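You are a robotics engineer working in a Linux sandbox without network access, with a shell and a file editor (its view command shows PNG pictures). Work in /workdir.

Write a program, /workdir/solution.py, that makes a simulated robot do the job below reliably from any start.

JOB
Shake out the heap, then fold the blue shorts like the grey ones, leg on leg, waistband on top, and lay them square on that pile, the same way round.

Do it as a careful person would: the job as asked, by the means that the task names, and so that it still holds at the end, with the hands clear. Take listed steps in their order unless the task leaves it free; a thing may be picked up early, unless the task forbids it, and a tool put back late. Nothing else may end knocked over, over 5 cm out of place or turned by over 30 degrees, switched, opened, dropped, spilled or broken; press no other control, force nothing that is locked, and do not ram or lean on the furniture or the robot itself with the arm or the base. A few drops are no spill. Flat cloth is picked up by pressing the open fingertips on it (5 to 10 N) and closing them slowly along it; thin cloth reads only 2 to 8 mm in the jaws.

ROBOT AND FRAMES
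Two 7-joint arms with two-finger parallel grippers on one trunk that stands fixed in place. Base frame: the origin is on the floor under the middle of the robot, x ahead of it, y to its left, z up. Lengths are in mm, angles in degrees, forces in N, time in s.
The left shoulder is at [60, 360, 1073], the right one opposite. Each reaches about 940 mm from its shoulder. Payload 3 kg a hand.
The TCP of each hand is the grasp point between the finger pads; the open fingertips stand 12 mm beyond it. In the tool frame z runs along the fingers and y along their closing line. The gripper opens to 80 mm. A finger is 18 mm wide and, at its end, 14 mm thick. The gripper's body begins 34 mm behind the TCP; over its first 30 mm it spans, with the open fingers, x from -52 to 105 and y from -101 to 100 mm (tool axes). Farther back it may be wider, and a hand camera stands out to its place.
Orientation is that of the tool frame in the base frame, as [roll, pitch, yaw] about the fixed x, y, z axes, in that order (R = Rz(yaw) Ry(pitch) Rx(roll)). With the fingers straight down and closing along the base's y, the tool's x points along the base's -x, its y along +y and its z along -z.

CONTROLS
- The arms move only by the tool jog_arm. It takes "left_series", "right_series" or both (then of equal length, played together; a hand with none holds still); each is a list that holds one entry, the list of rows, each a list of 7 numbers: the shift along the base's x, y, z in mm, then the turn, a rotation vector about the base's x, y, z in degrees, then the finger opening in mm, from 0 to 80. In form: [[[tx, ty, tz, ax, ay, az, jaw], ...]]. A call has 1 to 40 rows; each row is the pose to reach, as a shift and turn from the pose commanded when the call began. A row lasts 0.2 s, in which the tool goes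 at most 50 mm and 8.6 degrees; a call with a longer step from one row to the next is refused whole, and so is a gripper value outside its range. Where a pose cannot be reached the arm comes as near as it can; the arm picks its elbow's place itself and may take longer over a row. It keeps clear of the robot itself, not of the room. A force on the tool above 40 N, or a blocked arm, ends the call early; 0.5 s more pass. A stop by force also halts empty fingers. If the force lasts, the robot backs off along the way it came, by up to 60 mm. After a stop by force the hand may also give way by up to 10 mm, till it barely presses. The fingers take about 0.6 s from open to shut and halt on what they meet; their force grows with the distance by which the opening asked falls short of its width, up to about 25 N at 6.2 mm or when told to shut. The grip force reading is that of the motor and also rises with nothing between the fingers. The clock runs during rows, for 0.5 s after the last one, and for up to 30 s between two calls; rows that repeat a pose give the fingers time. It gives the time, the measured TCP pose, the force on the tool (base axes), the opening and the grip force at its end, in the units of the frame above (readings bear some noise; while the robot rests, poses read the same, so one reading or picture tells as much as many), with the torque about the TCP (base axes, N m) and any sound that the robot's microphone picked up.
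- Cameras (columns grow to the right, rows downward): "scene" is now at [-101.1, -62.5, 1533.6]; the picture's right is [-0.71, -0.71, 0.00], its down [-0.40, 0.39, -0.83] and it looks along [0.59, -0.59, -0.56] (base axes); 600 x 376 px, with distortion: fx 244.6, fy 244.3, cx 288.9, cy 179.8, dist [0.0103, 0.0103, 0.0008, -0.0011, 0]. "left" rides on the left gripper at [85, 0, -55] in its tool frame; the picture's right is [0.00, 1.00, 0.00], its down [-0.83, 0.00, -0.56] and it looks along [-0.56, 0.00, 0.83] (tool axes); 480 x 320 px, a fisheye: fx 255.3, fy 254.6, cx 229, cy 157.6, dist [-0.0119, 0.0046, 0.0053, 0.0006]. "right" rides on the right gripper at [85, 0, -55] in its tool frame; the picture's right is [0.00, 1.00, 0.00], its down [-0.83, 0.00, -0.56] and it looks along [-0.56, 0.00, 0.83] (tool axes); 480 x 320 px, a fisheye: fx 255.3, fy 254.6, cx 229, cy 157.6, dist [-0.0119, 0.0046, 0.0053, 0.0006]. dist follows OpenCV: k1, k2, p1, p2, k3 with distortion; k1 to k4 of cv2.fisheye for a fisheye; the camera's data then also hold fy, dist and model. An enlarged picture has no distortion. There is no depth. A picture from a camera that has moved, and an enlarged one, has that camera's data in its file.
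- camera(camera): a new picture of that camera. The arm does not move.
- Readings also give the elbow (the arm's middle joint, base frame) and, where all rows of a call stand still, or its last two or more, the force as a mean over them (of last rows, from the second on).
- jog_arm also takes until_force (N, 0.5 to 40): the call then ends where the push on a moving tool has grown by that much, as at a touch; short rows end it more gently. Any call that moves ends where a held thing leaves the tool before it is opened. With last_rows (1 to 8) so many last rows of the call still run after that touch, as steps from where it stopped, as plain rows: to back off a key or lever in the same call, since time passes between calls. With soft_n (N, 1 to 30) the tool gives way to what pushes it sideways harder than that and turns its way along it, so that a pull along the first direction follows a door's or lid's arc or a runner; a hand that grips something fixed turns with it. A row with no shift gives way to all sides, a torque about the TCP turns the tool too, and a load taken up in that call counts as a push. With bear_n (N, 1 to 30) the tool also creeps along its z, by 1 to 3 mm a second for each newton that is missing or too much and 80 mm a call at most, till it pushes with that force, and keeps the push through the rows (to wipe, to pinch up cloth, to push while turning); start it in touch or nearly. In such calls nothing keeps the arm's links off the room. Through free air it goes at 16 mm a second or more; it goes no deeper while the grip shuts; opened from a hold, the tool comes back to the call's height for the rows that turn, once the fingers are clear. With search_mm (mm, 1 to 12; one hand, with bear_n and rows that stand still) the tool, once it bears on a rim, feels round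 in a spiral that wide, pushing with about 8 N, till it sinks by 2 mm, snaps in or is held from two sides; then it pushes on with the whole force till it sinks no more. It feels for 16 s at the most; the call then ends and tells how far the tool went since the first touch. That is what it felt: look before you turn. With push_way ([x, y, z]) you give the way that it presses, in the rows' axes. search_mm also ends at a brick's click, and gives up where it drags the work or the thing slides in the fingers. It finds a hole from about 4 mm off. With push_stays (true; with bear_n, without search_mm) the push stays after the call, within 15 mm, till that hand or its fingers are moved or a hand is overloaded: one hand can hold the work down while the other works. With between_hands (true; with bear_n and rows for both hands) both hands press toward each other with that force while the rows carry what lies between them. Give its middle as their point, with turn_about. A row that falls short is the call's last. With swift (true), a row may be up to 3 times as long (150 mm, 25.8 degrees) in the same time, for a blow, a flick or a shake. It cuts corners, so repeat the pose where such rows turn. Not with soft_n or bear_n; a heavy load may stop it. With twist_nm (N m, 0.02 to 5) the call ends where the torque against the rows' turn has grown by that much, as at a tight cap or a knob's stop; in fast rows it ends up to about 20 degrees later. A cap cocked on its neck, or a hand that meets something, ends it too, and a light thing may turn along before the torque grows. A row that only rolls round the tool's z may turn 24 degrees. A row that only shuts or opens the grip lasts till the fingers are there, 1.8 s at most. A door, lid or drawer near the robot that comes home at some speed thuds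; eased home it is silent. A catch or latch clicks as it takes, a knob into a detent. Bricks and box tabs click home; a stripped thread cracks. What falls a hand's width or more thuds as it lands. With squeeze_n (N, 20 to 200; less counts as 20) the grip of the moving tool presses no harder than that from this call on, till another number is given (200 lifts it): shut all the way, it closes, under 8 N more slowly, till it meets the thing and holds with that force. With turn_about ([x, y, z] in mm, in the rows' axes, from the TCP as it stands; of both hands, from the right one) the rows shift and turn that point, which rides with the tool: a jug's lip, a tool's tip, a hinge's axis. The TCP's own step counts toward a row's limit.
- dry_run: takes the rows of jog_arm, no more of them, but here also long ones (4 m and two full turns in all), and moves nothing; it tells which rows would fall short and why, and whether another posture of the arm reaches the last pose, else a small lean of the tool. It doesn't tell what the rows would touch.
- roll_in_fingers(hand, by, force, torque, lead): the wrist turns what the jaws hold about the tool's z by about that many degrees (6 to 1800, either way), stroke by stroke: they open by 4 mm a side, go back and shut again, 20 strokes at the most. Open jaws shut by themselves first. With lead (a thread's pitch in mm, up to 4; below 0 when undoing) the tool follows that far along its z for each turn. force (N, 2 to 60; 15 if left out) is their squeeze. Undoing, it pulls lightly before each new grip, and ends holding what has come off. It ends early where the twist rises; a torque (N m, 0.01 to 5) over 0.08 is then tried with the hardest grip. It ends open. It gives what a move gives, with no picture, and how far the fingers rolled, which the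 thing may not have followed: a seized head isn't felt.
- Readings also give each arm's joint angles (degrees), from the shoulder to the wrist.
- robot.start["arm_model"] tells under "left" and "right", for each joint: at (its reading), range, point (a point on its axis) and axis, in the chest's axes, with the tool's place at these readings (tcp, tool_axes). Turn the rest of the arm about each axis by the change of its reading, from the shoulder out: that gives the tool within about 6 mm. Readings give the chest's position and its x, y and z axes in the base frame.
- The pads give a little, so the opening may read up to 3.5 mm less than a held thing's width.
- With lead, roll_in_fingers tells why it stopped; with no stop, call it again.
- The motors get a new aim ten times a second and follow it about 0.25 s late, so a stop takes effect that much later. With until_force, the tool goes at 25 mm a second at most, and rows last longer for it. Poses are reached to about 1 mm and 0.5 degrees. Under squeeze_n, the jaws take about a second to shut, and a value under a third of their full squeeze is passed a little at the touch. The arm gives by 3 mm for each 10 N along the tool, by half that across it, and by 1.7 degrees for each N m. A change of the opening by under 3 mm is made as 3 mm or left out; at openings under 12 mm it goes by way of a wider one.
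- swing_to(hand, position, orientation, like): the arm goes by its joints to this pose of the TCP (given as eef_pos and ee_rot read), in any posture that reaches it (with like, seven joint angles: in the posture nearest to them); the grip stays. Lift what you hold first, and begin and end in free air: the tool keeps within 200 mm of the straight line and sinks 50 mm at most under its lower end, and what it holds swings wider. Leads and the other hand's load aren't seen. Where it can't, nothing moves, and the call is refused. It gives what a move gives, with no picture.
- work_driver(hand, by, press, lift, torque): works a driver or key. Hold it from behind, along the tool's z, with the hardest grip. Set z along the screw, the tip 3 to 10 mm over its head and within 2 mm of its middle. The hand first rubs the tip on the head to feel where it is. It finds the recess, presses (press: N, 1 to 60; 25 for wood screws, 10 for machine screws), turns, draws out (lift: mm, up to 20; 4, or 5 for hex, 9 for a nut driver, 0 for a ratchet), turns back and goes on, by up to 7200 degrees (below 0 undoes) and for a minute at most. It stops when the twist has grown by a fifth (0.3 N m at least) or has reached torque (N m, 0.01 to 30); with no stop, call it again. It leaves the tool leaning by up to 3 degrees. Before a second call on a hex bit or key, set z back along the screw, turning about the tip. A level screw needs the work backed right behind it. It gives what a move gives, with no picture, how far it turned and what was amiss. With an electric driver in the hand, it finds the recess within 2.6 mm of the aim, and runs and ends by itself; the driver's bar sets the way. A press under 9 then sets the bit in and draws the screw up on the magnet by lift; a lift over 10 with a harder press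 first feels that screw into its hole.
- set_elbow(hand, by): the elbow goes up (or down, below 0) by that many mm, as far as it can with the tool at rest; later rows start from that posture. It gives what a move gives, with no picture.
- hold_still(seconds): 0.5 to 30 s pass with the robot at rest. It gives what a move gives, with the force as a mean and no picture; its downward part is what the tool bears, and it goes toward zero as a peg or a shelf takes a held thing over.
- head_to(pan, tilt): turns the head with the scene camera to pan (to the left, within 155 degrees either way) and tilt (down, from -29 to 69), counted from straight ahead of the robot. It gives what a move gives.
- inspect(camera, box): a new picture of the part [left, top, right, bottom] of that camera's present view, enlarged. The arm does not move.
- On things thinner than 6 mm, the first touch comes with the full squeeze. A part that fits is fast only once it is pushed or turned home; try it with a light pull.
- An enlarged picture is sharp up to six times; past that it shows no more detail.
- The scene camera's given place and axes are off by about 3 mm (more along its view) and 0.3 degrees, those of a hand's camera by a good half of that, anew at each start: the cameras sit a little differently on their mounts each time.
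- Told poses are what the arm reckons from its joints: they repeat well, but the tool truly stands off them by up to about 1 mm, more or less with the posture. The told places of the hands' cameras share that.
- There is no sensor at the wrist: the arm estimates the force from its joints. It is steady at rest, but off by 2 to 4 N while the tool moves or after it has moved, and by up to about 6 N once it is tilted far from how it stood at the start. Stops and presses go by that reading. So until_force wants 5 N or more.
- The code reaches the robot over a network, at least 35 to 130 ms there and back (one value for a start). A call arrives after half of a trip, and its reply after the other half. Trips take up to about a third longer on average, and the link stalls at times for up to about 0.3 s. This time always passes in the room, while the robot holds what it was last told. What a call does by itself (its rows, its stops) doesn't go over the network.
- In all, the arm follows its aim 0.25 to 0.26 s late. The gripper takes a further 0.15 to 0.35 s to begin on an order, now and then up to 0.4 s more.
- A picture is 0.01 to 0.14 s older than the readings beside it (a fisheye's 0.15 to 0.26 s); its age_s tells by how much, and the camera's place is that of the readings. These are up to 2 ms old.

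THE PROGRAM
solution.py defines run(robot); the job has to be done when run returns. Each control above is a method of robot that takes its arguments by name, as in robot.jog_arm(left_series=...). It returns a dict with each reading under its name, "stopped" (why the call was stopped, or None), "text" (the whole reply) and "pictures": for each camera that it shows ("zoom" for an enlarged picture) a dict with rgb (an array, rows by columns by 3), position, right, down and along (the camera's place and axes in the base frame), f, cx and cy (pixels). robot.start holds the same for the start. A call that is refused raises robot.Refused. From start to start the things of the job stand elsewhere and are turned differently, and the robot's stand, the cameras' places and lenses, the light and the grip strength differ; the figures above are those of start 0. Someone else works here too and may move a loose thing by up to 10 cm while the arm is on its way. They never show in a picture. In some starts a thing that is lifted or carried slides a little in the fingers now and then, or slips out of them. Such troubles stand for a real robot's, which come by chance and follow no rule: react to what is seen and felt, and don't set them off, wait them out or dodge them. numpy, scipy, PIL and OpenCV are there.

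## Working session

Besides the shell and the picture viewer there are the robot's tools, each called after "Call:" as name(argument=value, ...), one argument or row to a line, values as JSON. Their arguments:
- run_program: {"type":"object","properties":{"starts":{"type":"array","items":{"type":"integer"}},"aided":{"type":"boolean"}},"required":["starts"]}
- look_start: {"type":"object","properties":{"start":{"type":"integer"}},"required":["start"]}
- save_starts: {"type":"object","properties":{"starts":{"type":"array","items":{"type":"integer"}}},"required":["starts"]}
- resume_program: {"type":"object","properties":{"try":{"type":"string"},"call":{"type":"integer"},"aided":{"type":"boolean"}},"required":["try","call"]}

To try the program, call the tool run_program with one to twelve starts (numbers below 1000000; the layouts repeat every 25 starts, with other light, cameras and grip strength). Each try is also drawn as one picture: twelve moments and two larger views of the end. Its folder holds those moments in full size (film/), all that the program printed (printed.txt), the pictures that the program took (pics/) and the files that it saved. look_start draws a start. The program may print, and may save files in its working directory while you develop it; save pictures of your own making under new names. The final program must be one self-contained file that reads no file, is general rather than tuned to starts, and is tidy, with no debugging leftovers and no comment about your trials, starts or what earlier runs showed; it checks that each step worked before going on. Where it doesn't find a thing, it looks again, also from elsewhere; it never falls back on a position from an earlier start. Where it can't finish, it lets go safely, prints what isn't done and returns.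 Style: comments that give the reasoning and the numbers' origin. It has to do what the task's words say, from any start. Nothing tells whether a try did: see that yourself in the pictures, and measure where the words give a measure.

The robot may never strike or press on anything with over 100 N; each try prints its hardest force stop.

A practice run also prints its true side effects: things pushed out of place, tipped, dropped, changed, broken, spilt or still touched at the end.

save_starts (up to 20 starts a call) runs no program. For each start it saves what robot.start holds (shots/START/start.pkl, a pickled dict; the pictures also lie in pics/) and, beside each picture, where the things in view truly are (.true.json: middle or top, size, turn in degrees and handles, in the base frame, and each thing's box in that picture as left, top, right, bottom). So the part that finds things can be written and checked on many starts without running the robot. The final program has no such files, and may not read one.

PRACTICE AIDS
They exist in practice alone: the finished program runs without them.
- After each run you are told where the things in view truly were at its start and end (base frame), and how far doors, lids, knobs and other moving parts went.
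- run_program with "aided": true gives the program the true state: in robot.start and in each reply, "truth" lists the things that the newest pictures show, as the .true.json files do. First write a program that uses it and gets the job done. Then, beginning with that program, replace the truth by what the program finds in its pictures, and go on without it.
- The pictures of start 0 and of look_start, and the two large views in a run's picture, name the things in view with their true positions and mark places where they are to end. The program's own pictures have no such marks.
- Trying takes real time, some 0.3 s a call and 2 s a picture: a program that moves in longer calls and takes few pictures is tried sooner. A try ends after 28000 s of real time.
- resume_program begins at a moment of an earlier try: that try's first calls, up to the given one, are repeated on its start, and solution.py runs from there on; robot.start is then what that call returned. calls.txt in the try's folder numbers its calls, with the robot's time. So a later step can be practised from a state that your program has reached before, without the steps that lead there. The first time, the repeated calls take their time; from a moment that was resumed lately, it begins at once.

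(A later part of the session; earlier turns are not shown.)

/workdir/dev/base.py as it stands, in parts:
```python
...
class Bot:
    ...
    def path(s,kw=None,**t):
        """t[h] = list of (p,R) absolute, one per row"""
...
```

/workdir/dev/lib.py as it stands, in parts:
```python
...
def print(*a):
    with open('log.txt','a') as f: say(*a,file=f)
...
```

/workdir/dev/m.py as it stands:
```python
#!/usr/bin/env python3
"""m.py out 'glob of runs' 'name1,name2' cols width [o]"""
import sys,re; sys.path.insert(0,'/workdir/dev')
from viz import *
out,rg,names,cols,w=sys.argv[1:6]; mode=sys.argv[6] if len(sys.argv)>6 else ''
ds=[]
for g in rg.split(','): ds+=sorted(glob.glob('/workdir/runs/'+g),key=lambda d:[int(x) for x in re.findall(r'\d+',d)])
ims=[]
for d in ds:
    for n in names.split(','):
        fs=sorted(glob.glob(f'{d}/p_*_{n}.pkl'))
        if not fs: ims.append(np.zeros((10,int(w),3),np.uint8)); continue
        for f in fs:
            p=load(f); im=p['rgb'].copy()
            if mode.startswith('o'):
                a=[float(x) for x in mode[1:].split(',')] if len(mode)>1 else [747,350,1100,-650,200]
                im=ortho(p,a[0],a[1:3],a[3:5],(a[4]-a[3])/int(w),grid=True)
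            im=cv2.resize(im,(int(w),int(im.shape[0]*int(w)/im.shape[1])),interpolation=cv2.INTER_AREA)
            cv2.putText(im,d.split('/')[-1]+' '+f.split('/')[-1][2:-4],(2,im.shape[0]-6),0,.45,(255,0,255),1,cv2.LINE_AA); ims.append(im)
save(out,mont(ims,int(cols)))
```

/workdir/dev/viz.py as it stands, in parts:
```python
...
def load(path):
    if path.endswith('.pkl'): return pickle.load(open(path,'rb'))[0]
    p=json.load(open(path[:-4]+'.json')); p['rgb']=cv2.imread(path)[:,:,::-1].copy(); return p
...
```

View /workdir/v1.png

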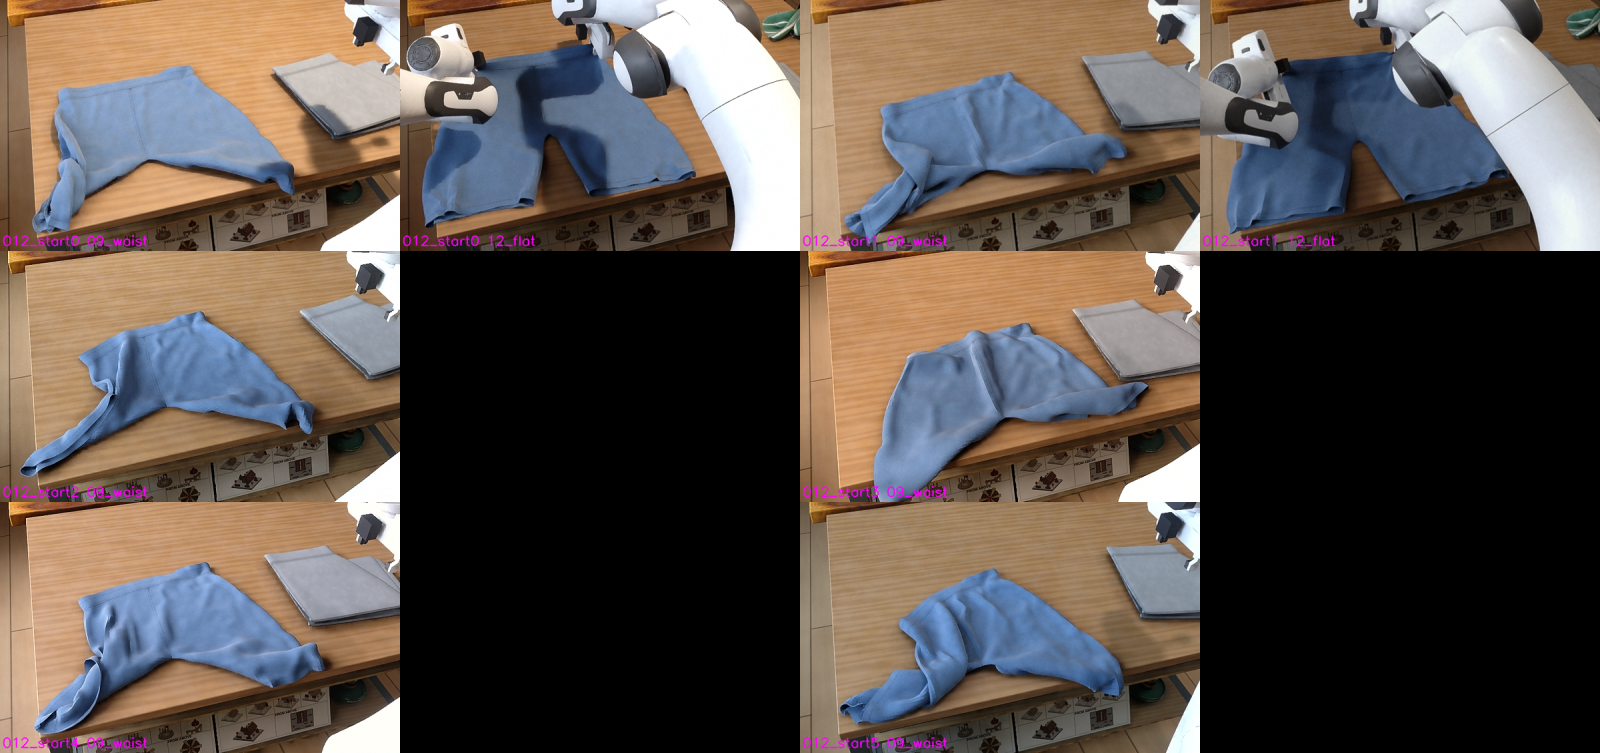

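View /workdir/start0/pics/000_scene.png

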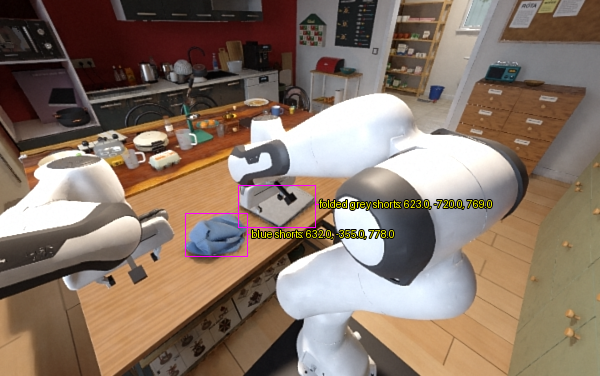

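Call:
run_program(
  starts=[0,1,2,3,4,5,6,7,8,9,10,11],
)

```text
start 0: the program ran to its end; ended at 29 s after 14 calls; force stops 1, the hardest at 40 N; side effects: none; picture: runs/013_start0/film.png
truly, at the start (base frame, mm): blue shorts middle [632.0, -355.0, 778.0], its own corners (two of the hem, then the upper outer ends) [[583.0, -344.0, 746.0], [589.0, -461.0, 746.0], [697.0, -476.0, 748.0], [724.0, -326.0, 748.0]], the middle of its top edge [652.0, -431.0, 746.0], 18% lying open; folded grey shorts middle [623.0, -720.0, 769.0], turned -83.0 degrees
truly, at the end (base frame, mm): blue shorts middle [632.0, -355.0, 778.0], its own corners (two of the hem, then the upper outer ends) [[583.0, -344.0, 746.0], [589.0, -461.0, 746.0], [697.0, -476.0, 748.0], [724.0, -326.0, 748.0]], the middle of its top edge [652.0, -431.0, 746.0], 18% lying open; folded grey shorts middle [623.0, -720.0, 769.0], turned -83.0 degrees; folded grey shorts middle [619.0, -727.0, 753.0], turned -86.0 degrees; slim red candle middle [626.0, -342.0, 438.0], turned -90.0 degrees; wooden snowman middle [626.0, -301.0, 441.0], turned -90.0 degrees; wooden fir middle [626.0, -383.0, 442.0], turned -90.0 degrees; slim red candle middle [626.0, -424.0, 438.0], turned -90.0 degrees; slim red candle middle [626.0, -259.0, 438.0], turned -90.0 degrees; wooden fir middle [626.0, -466.0, 442.0], turned -90.0 degrees

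start 1: the program ran to its end; ended at 15 s after 10 calls; force stops 1, the hardest at 40 N; side effects: none; picture: runs/013_start1/film.png
truly, at the start (base frame, mm): blue shorts middle [632.0, -355.0, 778.0], its own corners (two of the hem, then the upper outer ends) [[583.0, -344.0, 746.0], [589.0, -461.0, 746.0], [697.0, -476.0, 748.0], [724.0, -326.0, 748.0]], the middle of its top edge [652.0, -431.0, 746.0], 18% lying open
truly, at the end (base frame, mm): blue shorts middle [632.0, -355.0, 778.0], its own corners (two of the hem, then the upper outer ends) [[583.0, -344.0, 746.0], [589.0, -461.0, 746.0], [697.0, -476.0, 748.0], [724.0, -326.0, 748.0]], the middle of its top edge [652.0, -431.0, 746.0], 18% lying open

start 2: the program ran to its end; ended at 31 s after 14 calls; force stops 0; side effects: none; picture: runs/013_start2/film.png
truly, at the start (base frame, mm): blue shorts middle [632.0, -355.0, 778.0], its own corners (two of the hem, then the upper outer ends) [[583.0, -344.0, 746.0], [589.0, -461.0, 746.0], [697.0, -476.0, 748.0], [724.0, -326.0, 748.0]], the middle of its top edge [652.0, -431.0, 746.0], 18% lying open; folded grey shorts middle [629.0, -800.0, 769.0], turned -81.0 degrees
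truly, at the end (base frame, mm): blue shorts middle [632.0, -355.0, 778.0], its own corners (two of the hem, then the upper outer ends) [[583.0, -344.0, 746.0], [589.0, -461.0, 746.0], [697.0, -476.0, 748.0], [724.0, -326.0, 748.0]], the middle of its top edge [652.0, -431.0, 746.0], 18% lying open; crockery board middle [735.0, -280.0, 576.0], turned -90.0 degrees; folded grey shorts middle [629.0, -800.0, 769.0], turned -81.0 degrees; folded grey shorts middle [624.0, -807.0, 753.0], turned -84.0 degrees; slim red candle middle [626.0, -342.0, 438.0], turned -90.0 degrees; wooden snowman middle [626.0, -301.0, 441.0], turned -90.0 degrees; wooden fir middle [626.0, -383.0, 442.0], turned -90.0 degrees; slim red candle middle [626.0, -424.0, 438.0], turned -90.0 degrees; slim red candle middle [626.0, -259.0, 438.0], turned -90.0 degrees; wooden fir middle [626.0, -466.0, 442.0], turned -90.0 degrees

start 3: the program ran to its end; ended at 15 s after 10 calls; force stops 0; side effects: none; picture: runs/013_start3/film.png
truly, at the start (base frame, mm): blue shorts middle [632.0, -355.0, 778.0], its own corners (two of the hem, then the upper outer ends) [[583.0, -344.0, 746.0], [589.0, -461.0, 746.0], [697.0, -476.0, 748.0], [724.0, -326.0, 748.0]], the middle of its top edge [652.0, -431.0, 746.0], 18% lying open; folded grey shorts middle [632.0, -714.0, 769.0], turned -91.0 degrees; folded grey shorts middle [626.0, -720.0, 753.0], turned -93.0 degrees
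truly, at the end (base frame, mm): blue shorts middle [632.0, -355.0, 778.0], its own corners (two of the hem, then the upper outer ends) [[583.0, -344.0, 746.0], [589.0, -461.0, 746.0], [697.0, -476.0, 748.0], [724.0, -326.0, 748.0]], the middle of its top edge [652.0, -431.0, 746.0], 18% lying open

start 4: the program ran to its end; ended at 29 s after 14 calls; force stops 1, the hardest at 40 N; side effects: none; picture: runs/013_start4/film.png
truly, at the start (base frame, mm): blue shorts middle [632.0, -355.0, 778.0], its own corners (two of the hem, then the upper outer ends) [[583.0, -344.0, 746.0], [589.0, -461.0, 746.0], [697.0, -476.0, 748.0], [724.0, -326.0, 748.0]], the middle of its top edge [652.0, -431.0, 746.0], 18% lying open; folded grey shorts middle [655.0, -696.0, 769.0], turned -91.0 degrees; folded grey shorts middle [649.0, -702.0, 753.0], turned -94.0 degrees
truly, at the end (base frame, mm): blue shorts middle [632.0, -355.0, 778.0], its own corners (two of the hem, then the upper outer ends) [[583.0, -344.0, 746.0], [589.0, -461.0, 746.0], [697.0, -476.0, 748.0], [724.0, -326.0, 748.0]], the middle of its top edge [652.0, -431.0, 746.0], 18% lying open; folded grey shorts middle [655.0, -696.0, 769.0], turned -91.0 degrees; folded grey shorts middle [649.0, -702.0, 753.0], turned -94.0 degrees; slim red candle middle [626.0, -342.0, 438.0], turned -90.0 degrees; wooden snowman middle [626.0, -301.0, 441.0], turned -90.0 degrees; wooden fir middle [626.0, -383.0, 442.0], turned -90.0 degrees; slim red candle middle [626.0, -424.0, 438.0], turned -90.0 degrees; slim red candle middle [626.0, -259.0, 438.0], turned -90.0 degrees; wooden fir middle [626.0, -466.0, 442.0], turned -90.0 degrees

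start 5: the program ran to its end; ended at 18 s after 10 calls; force stops 1, the hardest at 40 N; side effects: none; picture: runs/013_start5/film.png
truly, at the start (base frame, mm): blue shorts middle [632.0, -355.0, 778.0], its own corners (two of the hem, then the upper outer ends) [[583.0, -344.0, 746.0], [589.0, -461.0, 746.0], [697.0, -476.0, 748.0], [724.0, -326.0, 748.0]], the middle of its top edge [652.0, -431.0, 746.0], 18% lying open
truly, at the end (base frame, mm): blue shorts middle [632.0, -355.0, 778.0], its own corners (two of the hem, then the upper outer ends) [[583.0, -344.0, 746.0], [589.0, -461.0, 746.0], [697.0, -476.0, 748.0], [724.0, -326.0, 748.0]], the middle of its top edge [652.0, -431.0, 746.0], 18% lying open

start 6: the program ran to its end; ended at 31 s after 14 calls; force stops 0; side effects: none; picture: runs/013_start6/film.png
truly, at the start (base frame, mm): blue shorts middle [632.0, -355.0, 778.0], its own corners (two of the hem, then the upper outer ends) [[583.0, -344.0, 746.0], [589.0, -461.0, 746.0], [697.0, -476.0, 748.0], [724.0, -326.0, 748.0]], the middle of its top edge [652.0, -431.0, 746.0], 18% lying open
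truly, at the end (base frame, mm): blue shorts middle [632.0, -355.0, 778.0], its own corners (two of the hem, then the upper outer ends) [[583.0, -344.0, 746.0], [589.0, -461.0, 746.0], [697.0, -476.0, 748.0], [724.0, -326.0, 748.0]], the middle of its top edge [652.0, -431.0, 746.0], 18% lying open; folded grey shorts middle [608.0, -795.0, 769.0], turned -75.0 degrees; folded grey shorts middle [604.0, -802.0, 753.0], turned -78.0 degrees; slim red candle middle [626.0, -342.0, 438.0], turned -90.0 degrees; wooden snowman middle [626.0, -301.0, 441.0], turned -90.0 degrees; wooden fir middle [626.0, -383.0, 442.0], turned -90.0 degrees; slim red candle middle [626.0, -424.0, 438.0], turned -90.0 degrees; slim red candle middle [626.0, -259.0, 438.0], turned -90.0 degrees; wooden fir middle [626.0, -466.0, 442.0], turned -90.0 degrees

start 7: the program ran to its end; ended at 18 s after 10 calls; force stops 0; side effects: none; picture: runs/013_start7/film.png
truly, at the start (base frame, mm): blue shorts middle [632.0, -355.0, 778.0], its own corners (two of the hem, then the upper outer ends) [[583.0, -344.0, 746.0], [589.0, -461.0, 746.0], [697.0, -476.0, 748.0], [724.0, -326.0, 748.0]], the middle of its top edge [652.0, -431.0, 746.0], 18% lying open; folded grey shorts middle [691.0, -703.0, 769.0], turned -76.0 degrees; folded grey shorts middle [687.0, -710.0, 753.0], turned -79.0 degrees
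truly, at the end (base frame, mm): blue shorts middle [632.0, -355.0, 778.0], its own corners (two of the hem, then the upper outer ends) [[583.0, -344.0, 746.0], [589.0, -461.0, 746.0], [697.0, -476.0, 748.0], [724.0, -326.0, 748.0]], the middle of its top edge [652.0, -431.0, 746.0], 18% lying open

start 8: the program ran to its end; ended at 32 s after 14 calls; force stops 0; side effects: none; picture: runs/013_start8/film.png
truly, at the start (base frame, mm): blue shorts middle [632.0, -355.0, 778.0], its own corners (two of the hem, then the upper outer ends) [[583.0, -344.0, 746.0], [589.0, -461.0, 746.0], [697.0, -476.0, 748.0], [724.0, -326.0, 748.0]], the middle of its top edge [652.0, -431.0, 746.0], 18% lying open; folded grey shorts middle [612.0, -717.0, 769.0], turned -77.0 degrees
truly, at the end (base frame, mm): blue shorts middle [632.0, -355.0, 778.0], its own corners (two of the hem, then the upper outer ends) [[583.0, -344.0, 746.0], [589.0, -461.0, 746.0], [697.0, -476.0, 748.0], [724.0, -326.0, 748.0]], the middle of its top edge [652.0, -431.0, 746.0], 18% lying open; rusk middle [603.0, -320.0, 599.0], turned -90.0 degrees; folded grey shorts middle [612.0, -717.0, 769.0], turned -77.0 degrees; folded grey shorts middle [608.0, -725.0, 753.0], turned -80.0 degrees; crockery board middle [735.0, -280.0, 576.0], turned -90.0 degrees; slim red candle middle [626.0, -342.0, 438.0], turned -90.0 degrees; wooden snowman middle [626.0, -301.0, 441.0], turned -90.0 degrees; wooden fir middle [626.0, -383.0, 442.0], turned -90.0 degrees; slim red candle middle [626.0, -424.0, 438.0], turned -90.0 degrees; slim red candle middle [626.0, -259.0, 438.0], turned -90.0 degrees; wooden fir middle [626.0, -466.0, 442.0], turned -90.0 degrees

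start 9: the program ran to its end; ended at 16 s after 10 calls; force stops 0; side effects: none; picture: runs/013_start9/film.png
truly, at the start (base frame, mm): blue shorts middle [632.0, -355.0, 778.0], its own corners (two of the hem, then the upper outer ends) [[583.0, -344.0, 746.0], [589.0, -461.0, 746.0], [697.0, -476.0, 748.0], [724.0, -326.0, 748.0]], the middle of its top edge [652.0, -431.0, 746.0], 18% lying open
truly, at the end (base frame, mm): blue shorts middle [632.0, -355.0, 778.0], its own corners (two of the hem, then the upper outer ends) [[583.0, -344.0, 746.0], [589.0, -461.0, 746.0], [697.0, -476.0, 748.0], [724.0, -326.0, 748.0]], the middle of its top edge [652.0, -431.0, 746.0], 18% lying open

start 10: the program ran to its end; ended at 26 s after 14 calls; force stops 0; side effects: none; picture: runs/013_start10/film.png
truly, at the start (base frame, mm): blue shorts middle [632.0, -355.0, 778.0], its own corners (two of the hem, then the upper outer ends) [[583.0, -344.0, 746.0], [589.0, -461.0, 746.0], [697.0, -476.0, 748.0], [724.0, -326.0, 748.0]], the middle of its top edge [652.0, -431.0, 746.0], 18% lying open
truly, at the end (base frame, mm): blue shorts middle [632.0, -355.0, 778.0], its own corners (two of the hem, then the upper outer ends) [[583.0, -344.0, 746.0], [589.0, -461.0, 746.0], [697.0, -476.0, 748.0], [724.0, -326.0, 748.0]], the middle of its top edge [652.0, -431.0, 746.0], 18% lying open

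start 11: the program ran to its end; ended at 16 s after 10 calls; force stops 0; side effects: none; picture: runs/013_start11/film.png
truly, at the start (base frame, mm): blue shorts middle [632.0, -355.0, 778.0], its own corners (two of the hem, then the upper outer ends) [[583.0, -344.0, 746.0], [589.0, -461.0, 746.0], [697.0, -476.0, 748.0], [724.0, -326.0, 748.0]], the middle of its top edge [652.0, -431.0, 746.0], 18% lying open
truly, at the end (base frame, mm): blue shorts middle [632.0, -355.0, 778.0], its own corners (two of the hem, then the upper outer ends) [[583.0, -344.0, 746.0], [589.0, -461.0, 746.0], [697.0, -476.0, 748.0], [724.0, -326.0, 748.0]], the middle of its top edge [652.0, -431.0, 746.0], 18% lying open
```

```bash
cd /workdir; for i in 0 1 2 3 4 5 6 8 10; do echo == $i; grep -v '  T ' runs/013_start$i/log.txt | cut -c1-330; done; python3 dev/m.py v1.png '013_start[0-5]' full,L 4 400
```

```text
== 0
variant 45 10 -190
a l [ 400. -190.  900.] q[57, 24, 1, 118, -33, 22, -5] e[170, 188, 1327] r [ 400. -335.  900.] q[12, -16, -11, 165, 10, 33, -97] e[57, -377, 1399] 6.6
b l [ 345. -191.  780.] q[96, 43, -32, 115, -82, 19, 59] e[75, 90, 1256] r [ 345. -336.  780.] q[15, 8, -9, 165, 22, 22, -106] e[186, -339, 1374] 8.5
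  !! stopped stopped in row 6 (right hand): the force on the tool passed its limit at 40 N (the readings are from after the
c l [ 378. -189.  751.] q[92, 49, -32, 109, -84, 15, 61] e[94, 74, 1227] r [ 379. -335.  758.] q[-5, 18, 18, 161, 58, 1, -137] e[232, -350, 1350] 10.4
d l [ 300. -189.  950.] q[84, 13, -16, 127, -48, 28, 17] e[99, 215, 1363] r [ 299. -335.  950.] q[12, -31, -10, 165, 1, 68, -86] e[-27, -393, 1386] 12.6
e l [ 450. -191. 1250.] q[64, 19, -15, 69, 11, 85, -40] e[157, 208, 1345] r [ 451. -335. 1250.] q[15, -30, -12, 122, 4, 87, -86] e[-23, -401, 1386] 15.3
f l [385. -20. 780.] q[82, 29, -26, 134, -102, 26, 68] e[128, 148, 1312] r [680.  50. 900.] q[30, 46, 5, 75, -4, 59, 36] e[302, -212, 1235] 20.8
g l [ 384. -351.  780.] q[56, 76, 38, 53, -85, 78, -110] e[201, 65, 1086] r [ 680. -420.  920.] q[0, 23, -5, 110, 3, 47, -8] e[260, -370, 1331] 28.6
== 1
variant 60 10 -190
a l [ 400. -190.  900.] q[58, 24, 0, 118, -32, 22, -5] e[169, 187, 1328] r [ 400. -336.  900.] q[33, -18, -35, 165, -4, 32, -87] e[56, -420, 1394] 6.2
b l [ 345. -190.  781.] q[103, 47, -34, 114, -90, 32, 70] e[43, 80, 1240] r [ 344. -335.  780.] q[40, 10, -28, 166, 40, 18, -120] e[180, -310, 1373] 8.2
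  !! stopped stopped in row 6 (right hand): the force on the tool passed its limit at 40 N (the readings are from after the
c l [ 377. -189.  752.] q[100, 53, -34, 109, -91, 30, 72] e[57, 64, 1210] r [ 376. -334.  760.] q[30, 18, -13, 159, 72, 10, -146] e[218, -290, 1350] 10.1
d l [ 300. -190.  950.] q[87, 13, -19, 127, -47, 27, 17] e[95, 214, 1363] r [ 299. -335.  949.] q[32, -34, -33, 165, -11, 70, -76] e[-18, -462, 1373] 12.5
e l [ 450. -190. 1251.] q[66, 19, -18, 69, 12, 85, -40] e[154, 207, 1345] r [ 450. -335. 1250.] q[37, -35, -27, 122, -6, 87, -76] e[-14, -463, 1374] 15.3
== 2
variant 75 10 -190
a l [ 401. -190.  900.] q[55, 24, 3, 118, -35, 22, -4] e[175, 190, 1327] r [ 400. -334.  899.] q[9, -15, -7, 165, 12, 33, -98] e[57, -371, 1399] 6.5
  !! short right [ 345. -335.  780.] [ 345.3 -335.5  781.5] 7 [-78.2, -38.5, 114.0, 172.6, 162.8, 45.7, -207.9] t: 11.9 left_eef_pos: [344.8, -189.5, 780.1] left_ee_rot: [105.2, 2.6, 80.3] left_contact_force: [-0.9, -0.9, -0.4] left_wrist_torque: [0.16, -0.1, 0.09] left_width: 80.1 left_gripper_force: 0.1 left_
b l [ 345. -190.  780.] q[114, 56, -40, 113, -86, 41, 74] e[-11, 67, 1199] r [ 345. -336.  782.] q[-78, -38, 114, 173, 163, 46, -208] e[88, -126, 1299] 11.9
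  !! short left [ 380. -190.  750.] [ 353.9 -189.9  772.2] 0 [117.0, 60.7, -45.1, 111.7, -82.8, 36.6, 74.5] t: 13.2 left_eef_pos: [353.9, -189.9, 772.2] left_ee_rot: [104.8, 2.6, 80.3] left_contact_force: [-1.6, -0.5, -1.0] left_wrist_torque: [0.12, -0.21, -0.04] left_width: 80.1 left_gripper_force: 0.1 lef
  !! short right [ 380. -335.  750.] [ 352.3 -335.7  776.2] 6 [-81.4, -39.7, 116.4, 171.5, 163.9, 47.5, -208.8] t: 13.2 left_eef_pos: [353.9, -189.9, 772.2] left_ee_rot: [104.8, 2.6, 80.3] left_contact_force: [-1.6, -0.5, -1.0] left_wrist_torque: [0.12, -0.21, -0.04] left_width: 80.1 left_gripper_force: 0.1 lef
c l [ 354. -190.  772.] q[117, 61, -45, 112, -83, 37, 74] e[-26, 63, 1177] r [ 352. -336.  776.] q[-81, -40, 116, 172, 164, 48, -209] e[99, -121, 1293] 13.2
d l [ 300. -190.  951.] q[99, 14, -32, 128, -41, 25, 12] e[79, 209, 1362] r [ 300. -335.  950.] q[-53, -51, 58, 162, 39, 84, -122] e[-16, -144, 1306] 16.5
  !! short left [ 450. -190. 1250.] [ 306.6 -190.1  963.2] 29 [97.9, 13.0, -30.7, 126.9, -38.1, 26.4, 9.0] t: 17.5 left_eef_pos: [306.6, -190.1, 963.2] left_ee_rot: [150.9, 8.8, 85.5] left_contact_force: [-1.0, -0.5, -0.1] left_wrist_torque: [0.01, -0.07, -0.05] left_width: 80.1 left_gripper_force: 0.1 lef
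  !! short right [ 450. -335. 1250.] [ 317.  -335.1  983. ] 16 [-50.2, -56.3, 51.3, 161.8, 40.3, 84.9, -124.0] t: 17.5 left_eef_pos: [306.6, -190.1, 963.2] left_ee_rot: [150.9, 8.8, 85.5] left_contact_force: [-1.0, -0.5, -0.1] left_wrist_torque: [0.01, -0.07, -0.05] left_width: 80.1 left_gripper_force: 0.1 lef
e l [ 307. -190.  963.] q[98, 13, -31, 127, -38, 26, 9] e[83, 215, 1365] r [ 317. -335.  983.] q[-50, -56, 51, 162, 40, 85, -124] e[-41, -139, 1291] 17.5
f l [385. -20. 781.] q[84, 30, -29, 134, -100, 25, 68] e[121, 145, 1311] r [680.  51. 900.] q[-112, -62, 124, 72, 51, 72, 11] e[235, -106, 1181] 23.3
g l [ 385. -350.  780.] q[55, 77, 39, 53, -86, 79, -110] e[201, 66, 1084] r [ 679. -420.  920.] q[-130, -45, 115, 108, 48, 60, -35] e[276, -216, 1271] 31.3
== 3
variant 45 25 -190
a l [ 399. -190.  899.] q[51, 25, 2, 123, -45, 1, 3] e[190, 196, 1324] r [ 400. -334.  899.] q[12, -14, -15, 164, 34, 37, -122] e[64, -382, 1399] 6.3
b l [ 345. -190.  781.] q[124, 73, -62, 126, -24, -27, 29] e[-53, 59, 1129] r [ 345. -335.  780.] q[15, 10, -12, 162, 48, 31, -133] e[193, -344, 1371] 8.4
  !! short right [ 380. -335.  750.] [ 375.3 -335.8  757.2] 2 [8.9, 16.4, -3.4, 157.4, 88.5, 22.5, -173.6] t: 10.1 left_eef_pos: [379.9, -189.4, 749.9] left_ee_rot: [131.9, 17.4, 71.7] left_contact_force: [-1.6, 2.6, 2.8] left_wrist_torque: [-0.25, -0.07, 0.23] left_width: 80.0 left_gripper_force: 0.0 left
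c l [ 380. -189.  750.] q[118, 79, -60, 120, -21, -29, 29] e[-25, 45, 1095] r [ 375. -336.  757.] q[9, 16, -3, 157, 88, 22, -174] e[227, -339, 1353] 10.1
  !! short right [ 300. -335.  950.] [ 304.9 -334.2  942.7] 2 [5.0, -25.3, -11.7, 163.7, 13.5, 69.2, -97.7] t: 12.5 left_eef_pos: [300.7, -189.8, 950.1] left_ee_rot: [147.6, 21.4, 77.1] left_contact_force: [-1.5, 1.2, 2.4] left_wrist_torque: [-0.13, -0.11, 0.13] left_width: 80.0 left_gripper_force: 0.1 left
d l [ 301. -190.  950.] q[115, 19, -54, 133, -49, 0, 21] e[56, 196, 1355] r [ 305. -334.  943.] q[5, -25, -12, 164, 14, 69, -98] e[-1, -382, 1393] 12.5
e l [ 450. -190. 1250.] q[74, 10, -25, 87, 23, 66, -47] e[130, 247, 1371] r [ 450. -335. 1250.] q[10, -31, -14, 124, 18, 87, -93] e[-27, -395, 1386] 15.3
== 4
variant 60 25 -190
a l [ 400. -190.  901.] q[53, 25, 0, 124, -37, 0, -4] e[184, 194, 1326] r [ 399. -335.  900.] q[19, -15, -23, 164, 31, 36, -119] e[61, -393, 1398] 6.3
b l [ 345. -190.  780.] q[65, 38, 4, 119, -128, 49, 82] e[164, 121, 1270] r [ 345. -336.  780.] q[22, 10, -18, 163, 55, 30, -140] e[190, -336, 1371] 9.0
  !! stopped stopped in row 6 (right hand): the force on the tool passed its limit at 40 N (the readings are from after the
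c l [ 378. -190.  751.] q[63, 44, 3, 114, -132, 48, 84] e[183, 111, 1244] r [ 377. -336.  758.] q[17, 17, -11, 157, 87, 24, -172] e[225, -325, 1353] 10.9
d l [ 300. -190.  950.] q[54, 13, 9, 128, -82, 14, 42] e[137, 232, 1363] r [ 300. -335.  950.] q[10, -30, -18, 165, 10, 69, -95] e[-21, -401, 1387] 13.2
e l [ 450. -189. 1250.] q[31, 10, 22, 88, 13, 64, -42] e[153, 268, 1372] r [ 451. -334. 1250.] q[18, -32, -20, 124, 15, 86, -90] e[-25, -416, 1383] 16.0
f l [385. -20. 780.] q[48, 26, 8, 135, -106, 40, 63] e[195, 194, 1320] r [680.  50. 900.] q[30, 46, 6, 76, -5, 58, 36] e[303, -214, 1235] 21.3
g l [ 384. -350.  780.] q[55, 76, 39, 54, -85, 78, -110] e[202, 66, 1087] r [ 680. -420.  919.] q[-1, 23, -5, 110, 3, 47, -8] e[260, -371, 1331] 28.4
== 5
variant 75 25 -190
a l [ 400. -190.  899.] q[59, 25, -4, 126, -25, -2, -13] e[171, 186, 1326] r [ 400. -335.  900.] q[53, -28, -65, 165, -3, 32, -96] e[50, -497, 1369] 6.7
b l [ 345. -190.  781.] q[74, 42, 0, 120, -127, 65, 82] e[136, 98, 1252] r [ 345. -335.  780.] q[106, -25, -116, 174, 17, -5, -124] e[176, -499, 1345] 10.2
  !! stopped stopped in row 6 (right hand): the force on the tool passed its limit at 40 N (the readings are from after the
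c l [ 374. -189.  755.] q[72, 47, -1, 116, -130, 64, 84] e[152, 88, 1229] r [ 375. -334.  756.] q[120, -30, -129, 167, 18, -7, -126] e[217, -506, 1320] 12.0
d l [ 300. -191.  950.] q[58, 12, 5, 128, -80, 14, 41] e[133, 230, 1364] r [ 300. -334.  950.] q[122, 44, -126, 162, 42, 88, -127] e[18, -168, 1333] 14.7
e l [ 450. -189. 1249.] q[36, 9, 17, 88, 14, 64, -42] e[151, 265, 1372] r [ 450. -336. 1250.] q[120, 38, -146, 121, 42, 104, -118] e[31, -214, 1364] 17.5
== 6
variant 45 10 -30
a l [400. -30. 900.] q[45, 8, 0, 144, -44, 10, -4] e[149, 271, 1374] r [ 400. -175.  900.] q[38, -11, -12, 165, -10, 14, -56] e[87, -361, 1399] 6.5
b l [345. -30. 781.] q[68, 24, -9, 138, -120, 32, 82] e[149, 175, 1327] r [ 345. -174.  780.] q[39, 13, -11, 159, -67, 12, -5] e[185, -279, 1364] 8.4
c l [380. -29. 749.] q[66, 32, -11, 132, -125, 31, 86] e[169, 151, 1299] r [ 380. -175.  750.] q[25, 21, 8, 157, -158, 45, 95] e[228, -269, 1338] 10.9
d l [300. -30. 950.] q[68, -8, -11, 153, -66, 22, 24] e[87, 334, 1397] r [ 300. -175.  951.] q[49, -29, -8, 165, -16, 53, -43] e[16, -427, 1390] 14.3
e l [ 449.  -30. 1250.] q[84, -8, -38, 101, 2, 78, -45] e[113, 344, 1395] r [ 450. -175. 1250.] q[52, -28, -24, 119, -2, 82, -59] e[36, -445, 1387] 16.9
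f l [386. -20. 780.] q[83, 30, -28, 134, -101, 26, 68] e[125, 146, 1311] r [680.  50. 900.] q[48, 48, -20, 75, 17, 60, 25] e[273, -167, 1229] 22.7
g l [ 384. -350.  779.] q[55, 77, 40, 53, -86, 79, -110] e[202, 66, 1083] r [ 681. -421.  920.] q[24, 27, -32, 110, 19, 48, -18] e[266, -316, 1323] 30.8
== 8
variant 75 10 -30
a l [400. -31. 900.] q[47, 8, -2, 144, -44, 9, -4] e[148, 270, 1374] r [ 400. -175.  900.] q[49, -11, -24, 165, -17, 15, -51] e[93, -373, 1398] 6.2
b l [344. -29. 780.] q[82, 34, -9, 140, -115, 68, 89] e[105, 119, 1289] r [ 345. -175.  780.] q[48, 13, -15, 158, -76, 19, -5] e[175, -265, 1364] 8.8
c l [382. -30. 750.] q[79, 41, -11, 134, -118, 67, 91] e[126, 100, 1260] r [ 380. -174.  750.] q[53, 36, -2, 160, -141, 87, 104] e[216, -160, 1279] 11.8
d l [299. -30. 950.] q[70, -8, -13, 153, -65, 22, 23] e[88, 335, 1397] r [ 299. -176.  950.] q[60, -30, -19, 164, -22, 55, -38] e[39, -450, 1386] 15.8
e l [ 450.  -30. 1251.] q[86, -8, -40, 101, 2, 78, -44] e[114, 345, 1395] r [ 451. -175. 1251.] q[64, -31, -32, 119, -8, 82, -54] e[54, -472, 1380] 18.4
f l [386. -20. 779.] q[85, 30, -30, 134, -101, 24, 69] e[119, 142, 1309] r [680.  50. 900.] q[53, 50, -28, 74, 24, 62, 22] e[265, -153, 1221] 23.7
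g l [ 385. -350.  780.] q[55, 76, 39, 53, -86, 79, -110] e[201, 66, 1085] r [ 681. -420.  920.] q[31, 29, -40, 110, 24, 50, -21] e[267, -296, 1317] 31.7
== 10
variant 60 25 -30
a l [401. -30. 899.] q[12, 15, 46, 147, 49, -15, -92] e[180, 274, 1364] r [ 401. -175.  899.] q[42, -10, -13, 164, 36, 18, -97] e[89, -359, 1398] 6.4
  !! short left [345. -30. 780.] [384.2 -30.5 865.6] 29 [58.7, 19.9, -2.2, 153.2, 16.7, -32.3, -57.4] t: 8.3 left_eef_pos: [384.2, -30.5, 865.6] left_ee_rot: [146.2, 21.0, 76.6] left_contact_force: [1.5, 1.9, 1.4] left_wrist_torque: [-0.14, 0.15, -0.03] left_width: 80.1 left_gripper_force: 0.0 left_jo
  !! short right [ 345. -175.  780.] [ 377.2 -174.9  851.6] 15 [40.3, -2.4, -8.0, 164.5, 22.2, 13.3, -85.4] t: 8.3 left_eef_pos: [384.2, -30.5, 865.6] left_ee_rot: [146.2, 21.0, 76.6] left_contact_force: [1.5, 1.9, 1.4] left_wrist_torque: [-0.14, 0.15, -0.03] left_width: 80.1 left_gripper_force: 0.0 left_jo
b l [384. -30. 866.] q[59, 20, -2, 153, 17, -32, -57] e[159, 203, 1342] r [ 377. -175.  852.] q[40, -2, -8, 164, 22, 13, -85] e[119, -325, 1392] 8.3
  !! short left [380. -30. 750.] [384.1 -30.  864. ] 28 [70.5, 21.0, -15.5, 153.7, 9.2, -32.6, -48.7] t: 10.3 left_eef_pos: [384.1, -30.0, 864.0] left_ee_rot: [145.7, 21.0, 76.4] left_contact_force: [1.7, 2.2, 1.4] left_wrist_torque: [-0.33, 0.13, -0.09] left_width: 80.1 left_gripper_force: 0.1 left_j
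  !! short right [ 380. -175.  750.] [ 377.4 -174.6  847.6] 59 [88.2, -2.8, -57.6, 165.0, 14.6, 11.2, -80.6] t: 10.3 left_eef_pos: [384.1, -30.0, 864.0] left_ee_rot: [145.7, 21.0, 76.4] left_contact_force: [1.7, 2.2, 1.4] left_wrist_torque: [-0.33, 0.13, -0.09] left_width: 80.1 left_gripper_force: 0.1 left_j
c l [384. -30. 864.] q[70, 21, -16, 154, 9, -33, -49] e[143, 191, 1339] r [ 377. -175.  848.] q[88, -3, -58, 165, 15, 11, -81] e[131, -334, 1391] 10.3
d l [300. -30. 950.] q[95, 0, -19, 158, 62, -23, -87] e[79, 280, 1389] r [ 300. -176.  950.] q[66, -33, -34, 165, -18, 53, -45] e[55, -485, 1375] 12.1
e l [ 450.  -29. 1249.] q[-12, -17, 44, 110, 34, 71, -66] e[36, 296, 1392] r [ 451. -175. 1250.] q[73, -42, -42, 125, -7, 73, -53] e[65, -534, 1349] 16.7
f l [385. -21. 781.] q[-58, -57, 131, 143, 33, -11, -32] e[-42, 76, 1198] r [680.  50. 900.] q[57, 51, -34, 74, 30, 63, 20] e[257, -143, 1217] 22.0
  !! short left [ 385. -350.  780.] [ 383.9 -103.1  909.4] 98 [-122.3, -28.4, 162.4, 108.5, -127.4, -33.1, 42.4] t: 25.6 left_eef_pos: [383.9, -103.1, 909.4] left_ee_rot: [156.8, 15.5, 37.9] left_contact_force: [-0.7, 1.6, 0.9] left_wrist_torque: [-0.23, -0.07, 0.27] left_width: 80.1 left_gripper_force: 0.1 left
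  !! short right [ 680. -420.  920.] [ 679.6  -99.4 1055.4] 0 [57.7, 28.9, -43.6, 89.4, 21.1, 70.0, 10.5] t: 25.6 left_eef_pos: [383.9, -103.1, 909.4] left_ee_rot: [156.8, 15.5, 37.9] left_contact_force: [-0.7, 1.6, 0.9] left_wrist_torque: [-0.23, -0.07, 0.27] left_width: 80.1 left_gripper_force: 0.1 left
g l [ 384. -103.  909.] q[-122, -28, 162, 108, -127, -33, 42] e[198, 188, 1314] r [ 680.  -99. 1055.] q[58, 29, -44, 89, 21, 70, 10] e[218, -217, 1321] 25.6
```

View /workdir/v1.png

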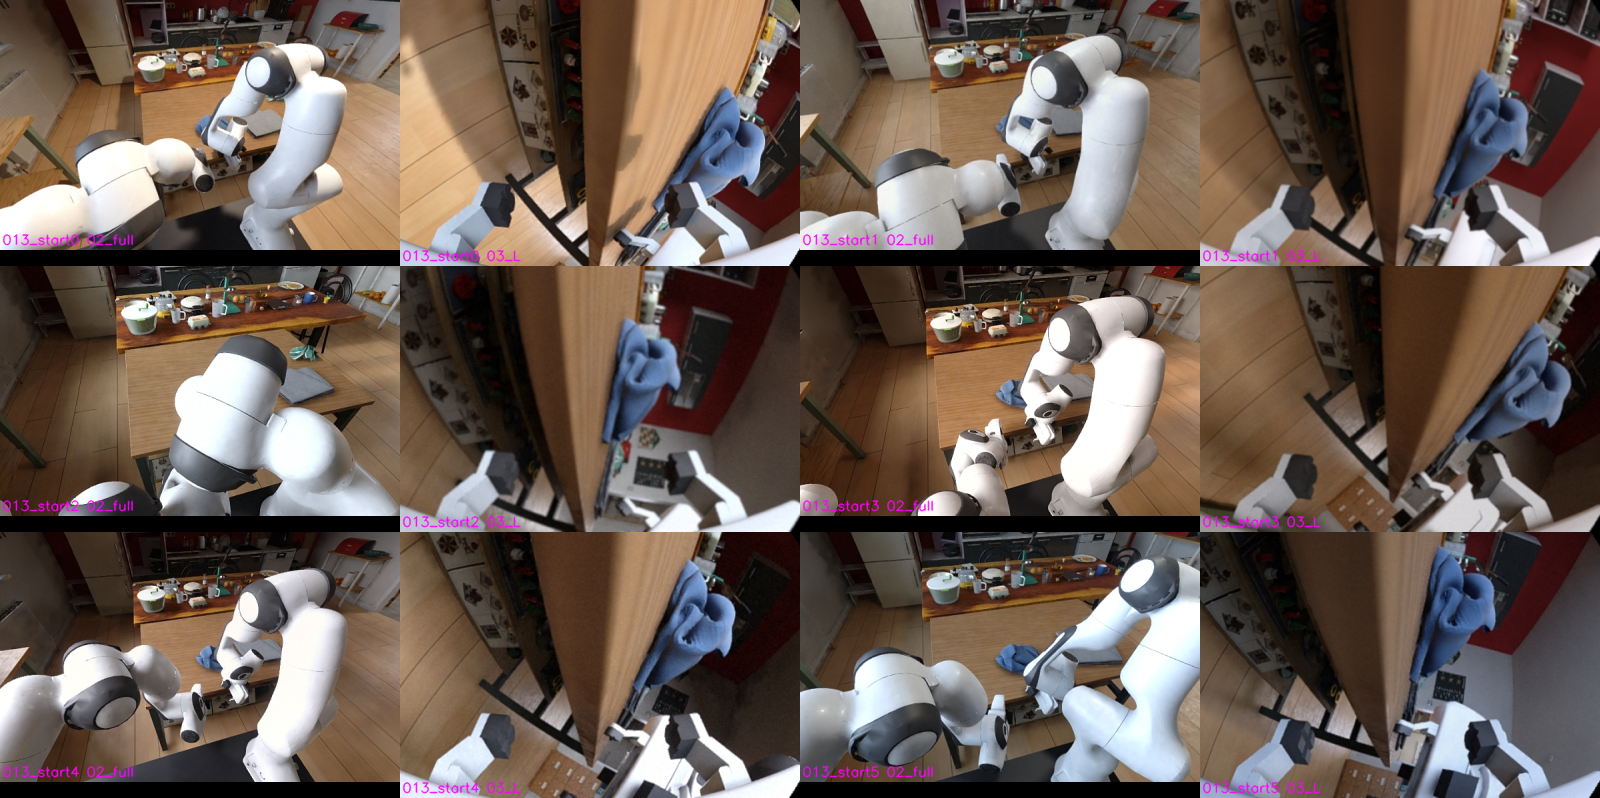

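```bash
cd /workdir; python3 - <<'E'
import pickle,glob,sys
sys.path.insert(0,'dev')
from viz import *
for k in (0,1,6,7):
    f=glob.glob(f'runs/012_start{k}/p_*_flat.pkl')[0]; p,tr,last=pickle.load(open(f,'rb'))
    for t in tr:
        if 'blue' in t['name']: print(k,t)
p,tr,last=pickle.load(open('runs/013_start4/p_02_full.pkl','rb'))
print([t for t in tr if 'grey' in t['name']])
ims=[]
for k in (0,3,4,7):
    f=glob.glob(f'runs/012_start{k}/p_*_waist.pkl')[0]
import json
for k in range(25):
    for f in glob.glob(f'shots/{k}/pics/*.true.json'):
        for t in json.load(open(f)) if isinstance(json.load(open(f)),list) else json.load(open(f)).get('things',[]):
            if 'grey' in t['name'] and t['centre'][2]>762: print(k,f[-20:],t['centre'],t['size'],t['yaw']); break
E
ls runs/00[6-9]_start0 | head -80
```

```text
0 {'name': 'blue shorts', 'centre': [653.0, -173.0, 753.0], 'corners': [[849.0, 7.0, 767.0], [439.0, 121.0, 730.0], [401.0, -443.0, 761.0], [866.0, -370.0, 790.0]], 'top_z': 812.0, 'own_corners': [[401.0, -443.0, 761.0], [440.0, 118.0, 744.0], [846.0, 2.0, 797.0], [859.0, -371.0, 798.0]], 'lies_open': 0.89, 'neck': [877.0, -190.0, 787.0]}
1 {'name': 'blue shorts', 'centre': [630.0, -183.0, 753.0], 'corners': [[825.0, -380.0, 790.0], [833.0, -12.0, 796.0], [417.0, 120.0, 737.0], [392.0, -463.0, 748.0]], 'top_z': 820.0, 'own_corners': [[392.0, -461.0, 761.0], [417.0, 120.0, 737.0], [833.0, -12.0, 796.0], [827.0, -369.0, 788.0]], 'lies_open': 0.87, 'neck': [836.0, -194.0, 800.0]}
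6 {'name': 'blue shorts', 'centre': [651.0, -185.0, 754.0], 'corners': [[851.0, -379.0, 795.0], [869.0, -15.0, 800.0], [425.0, 116.0, 736.0], [414.0, -466.0, 753.0]], 'top_z': 812.0, 'own_corners': [[419.0, -462.0, 765.0], [422.0, 111.0, 750.0], [854.0, -9.0, 805.0], [854.0, -370.0, 800.0]], 'lies_open': 0.9, 'neck': [873.0, -195.0, 798.0]}
7 {'name': 'blue shorts', 'centre': [651.0, -185.0, 754.0], 'corners': [[861.0, -371.0, 806.0], [854.0, -2.0, 794.0], [429.0, 102.0, 746.0], [415.0, -470.0, 761.0]], 'top_z': 817.0, 'own_corners': [[415.0, -470.0, 761.0], [429.0, 97.0, 758.0], [854.0, -2.0, 794.0], [861.0, -371.0, 806.0]], 'lies_open': 0.88, 'neck': [869.0, -188.0, 796.0]}
runs/006_start0:
calls.txt
film
film.png
p_a.pkl
p_b.pkl
pics
printed.txt
solution.py

runs/007_start0:
calls.txt
film
film.png
p_01_head.pkl
p_02_hang0.pkl
p_03_tip0.pkl
p_04_hang1.pkl
p_05_tip1L.pkl
p_06_tip1.pkl
p_07_diag.pkl
p_08_tip2.pkl
p_09_side.pkl
p_10_flat.pkl
p_11_L.pkl
p_12_R.pkl
pics
printed.txt
solution.py

runs/008_start0:
calls.txt
film
film.png
log.txt
p_01_head.pkl
p_02_heap.pkl
pics
printed.txt
solution.py

runs/009_start0:
calls.txt
film
film.png
log.txt
p_01_head.pkl
p_02_hang0.pkl
p_03_tip0.pkl
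p_04_hang1.pkl
p_05_tip1.pkl
p_06_diag.pkl
p_07_tip2.pkl
p_08_hem.pkl
p_09_waistR.pkl
p_10_waistRz.pkl
p_11_waist.pkl
p_12_wh.pkl
p_13_flat.pkl
pics
printed.txt
solution.pyTraceback (most recent call last):
  File "<stdin>", line 9, in <module>
TypeError: 'NoneType' object is not iterable
```

```bash
cd /workdir; python3 dev/m.py v1.png '012_start[23489],012_start10' wfoldz,strip,stripflat,packz,final 5 320
```

```text
(no output)
```

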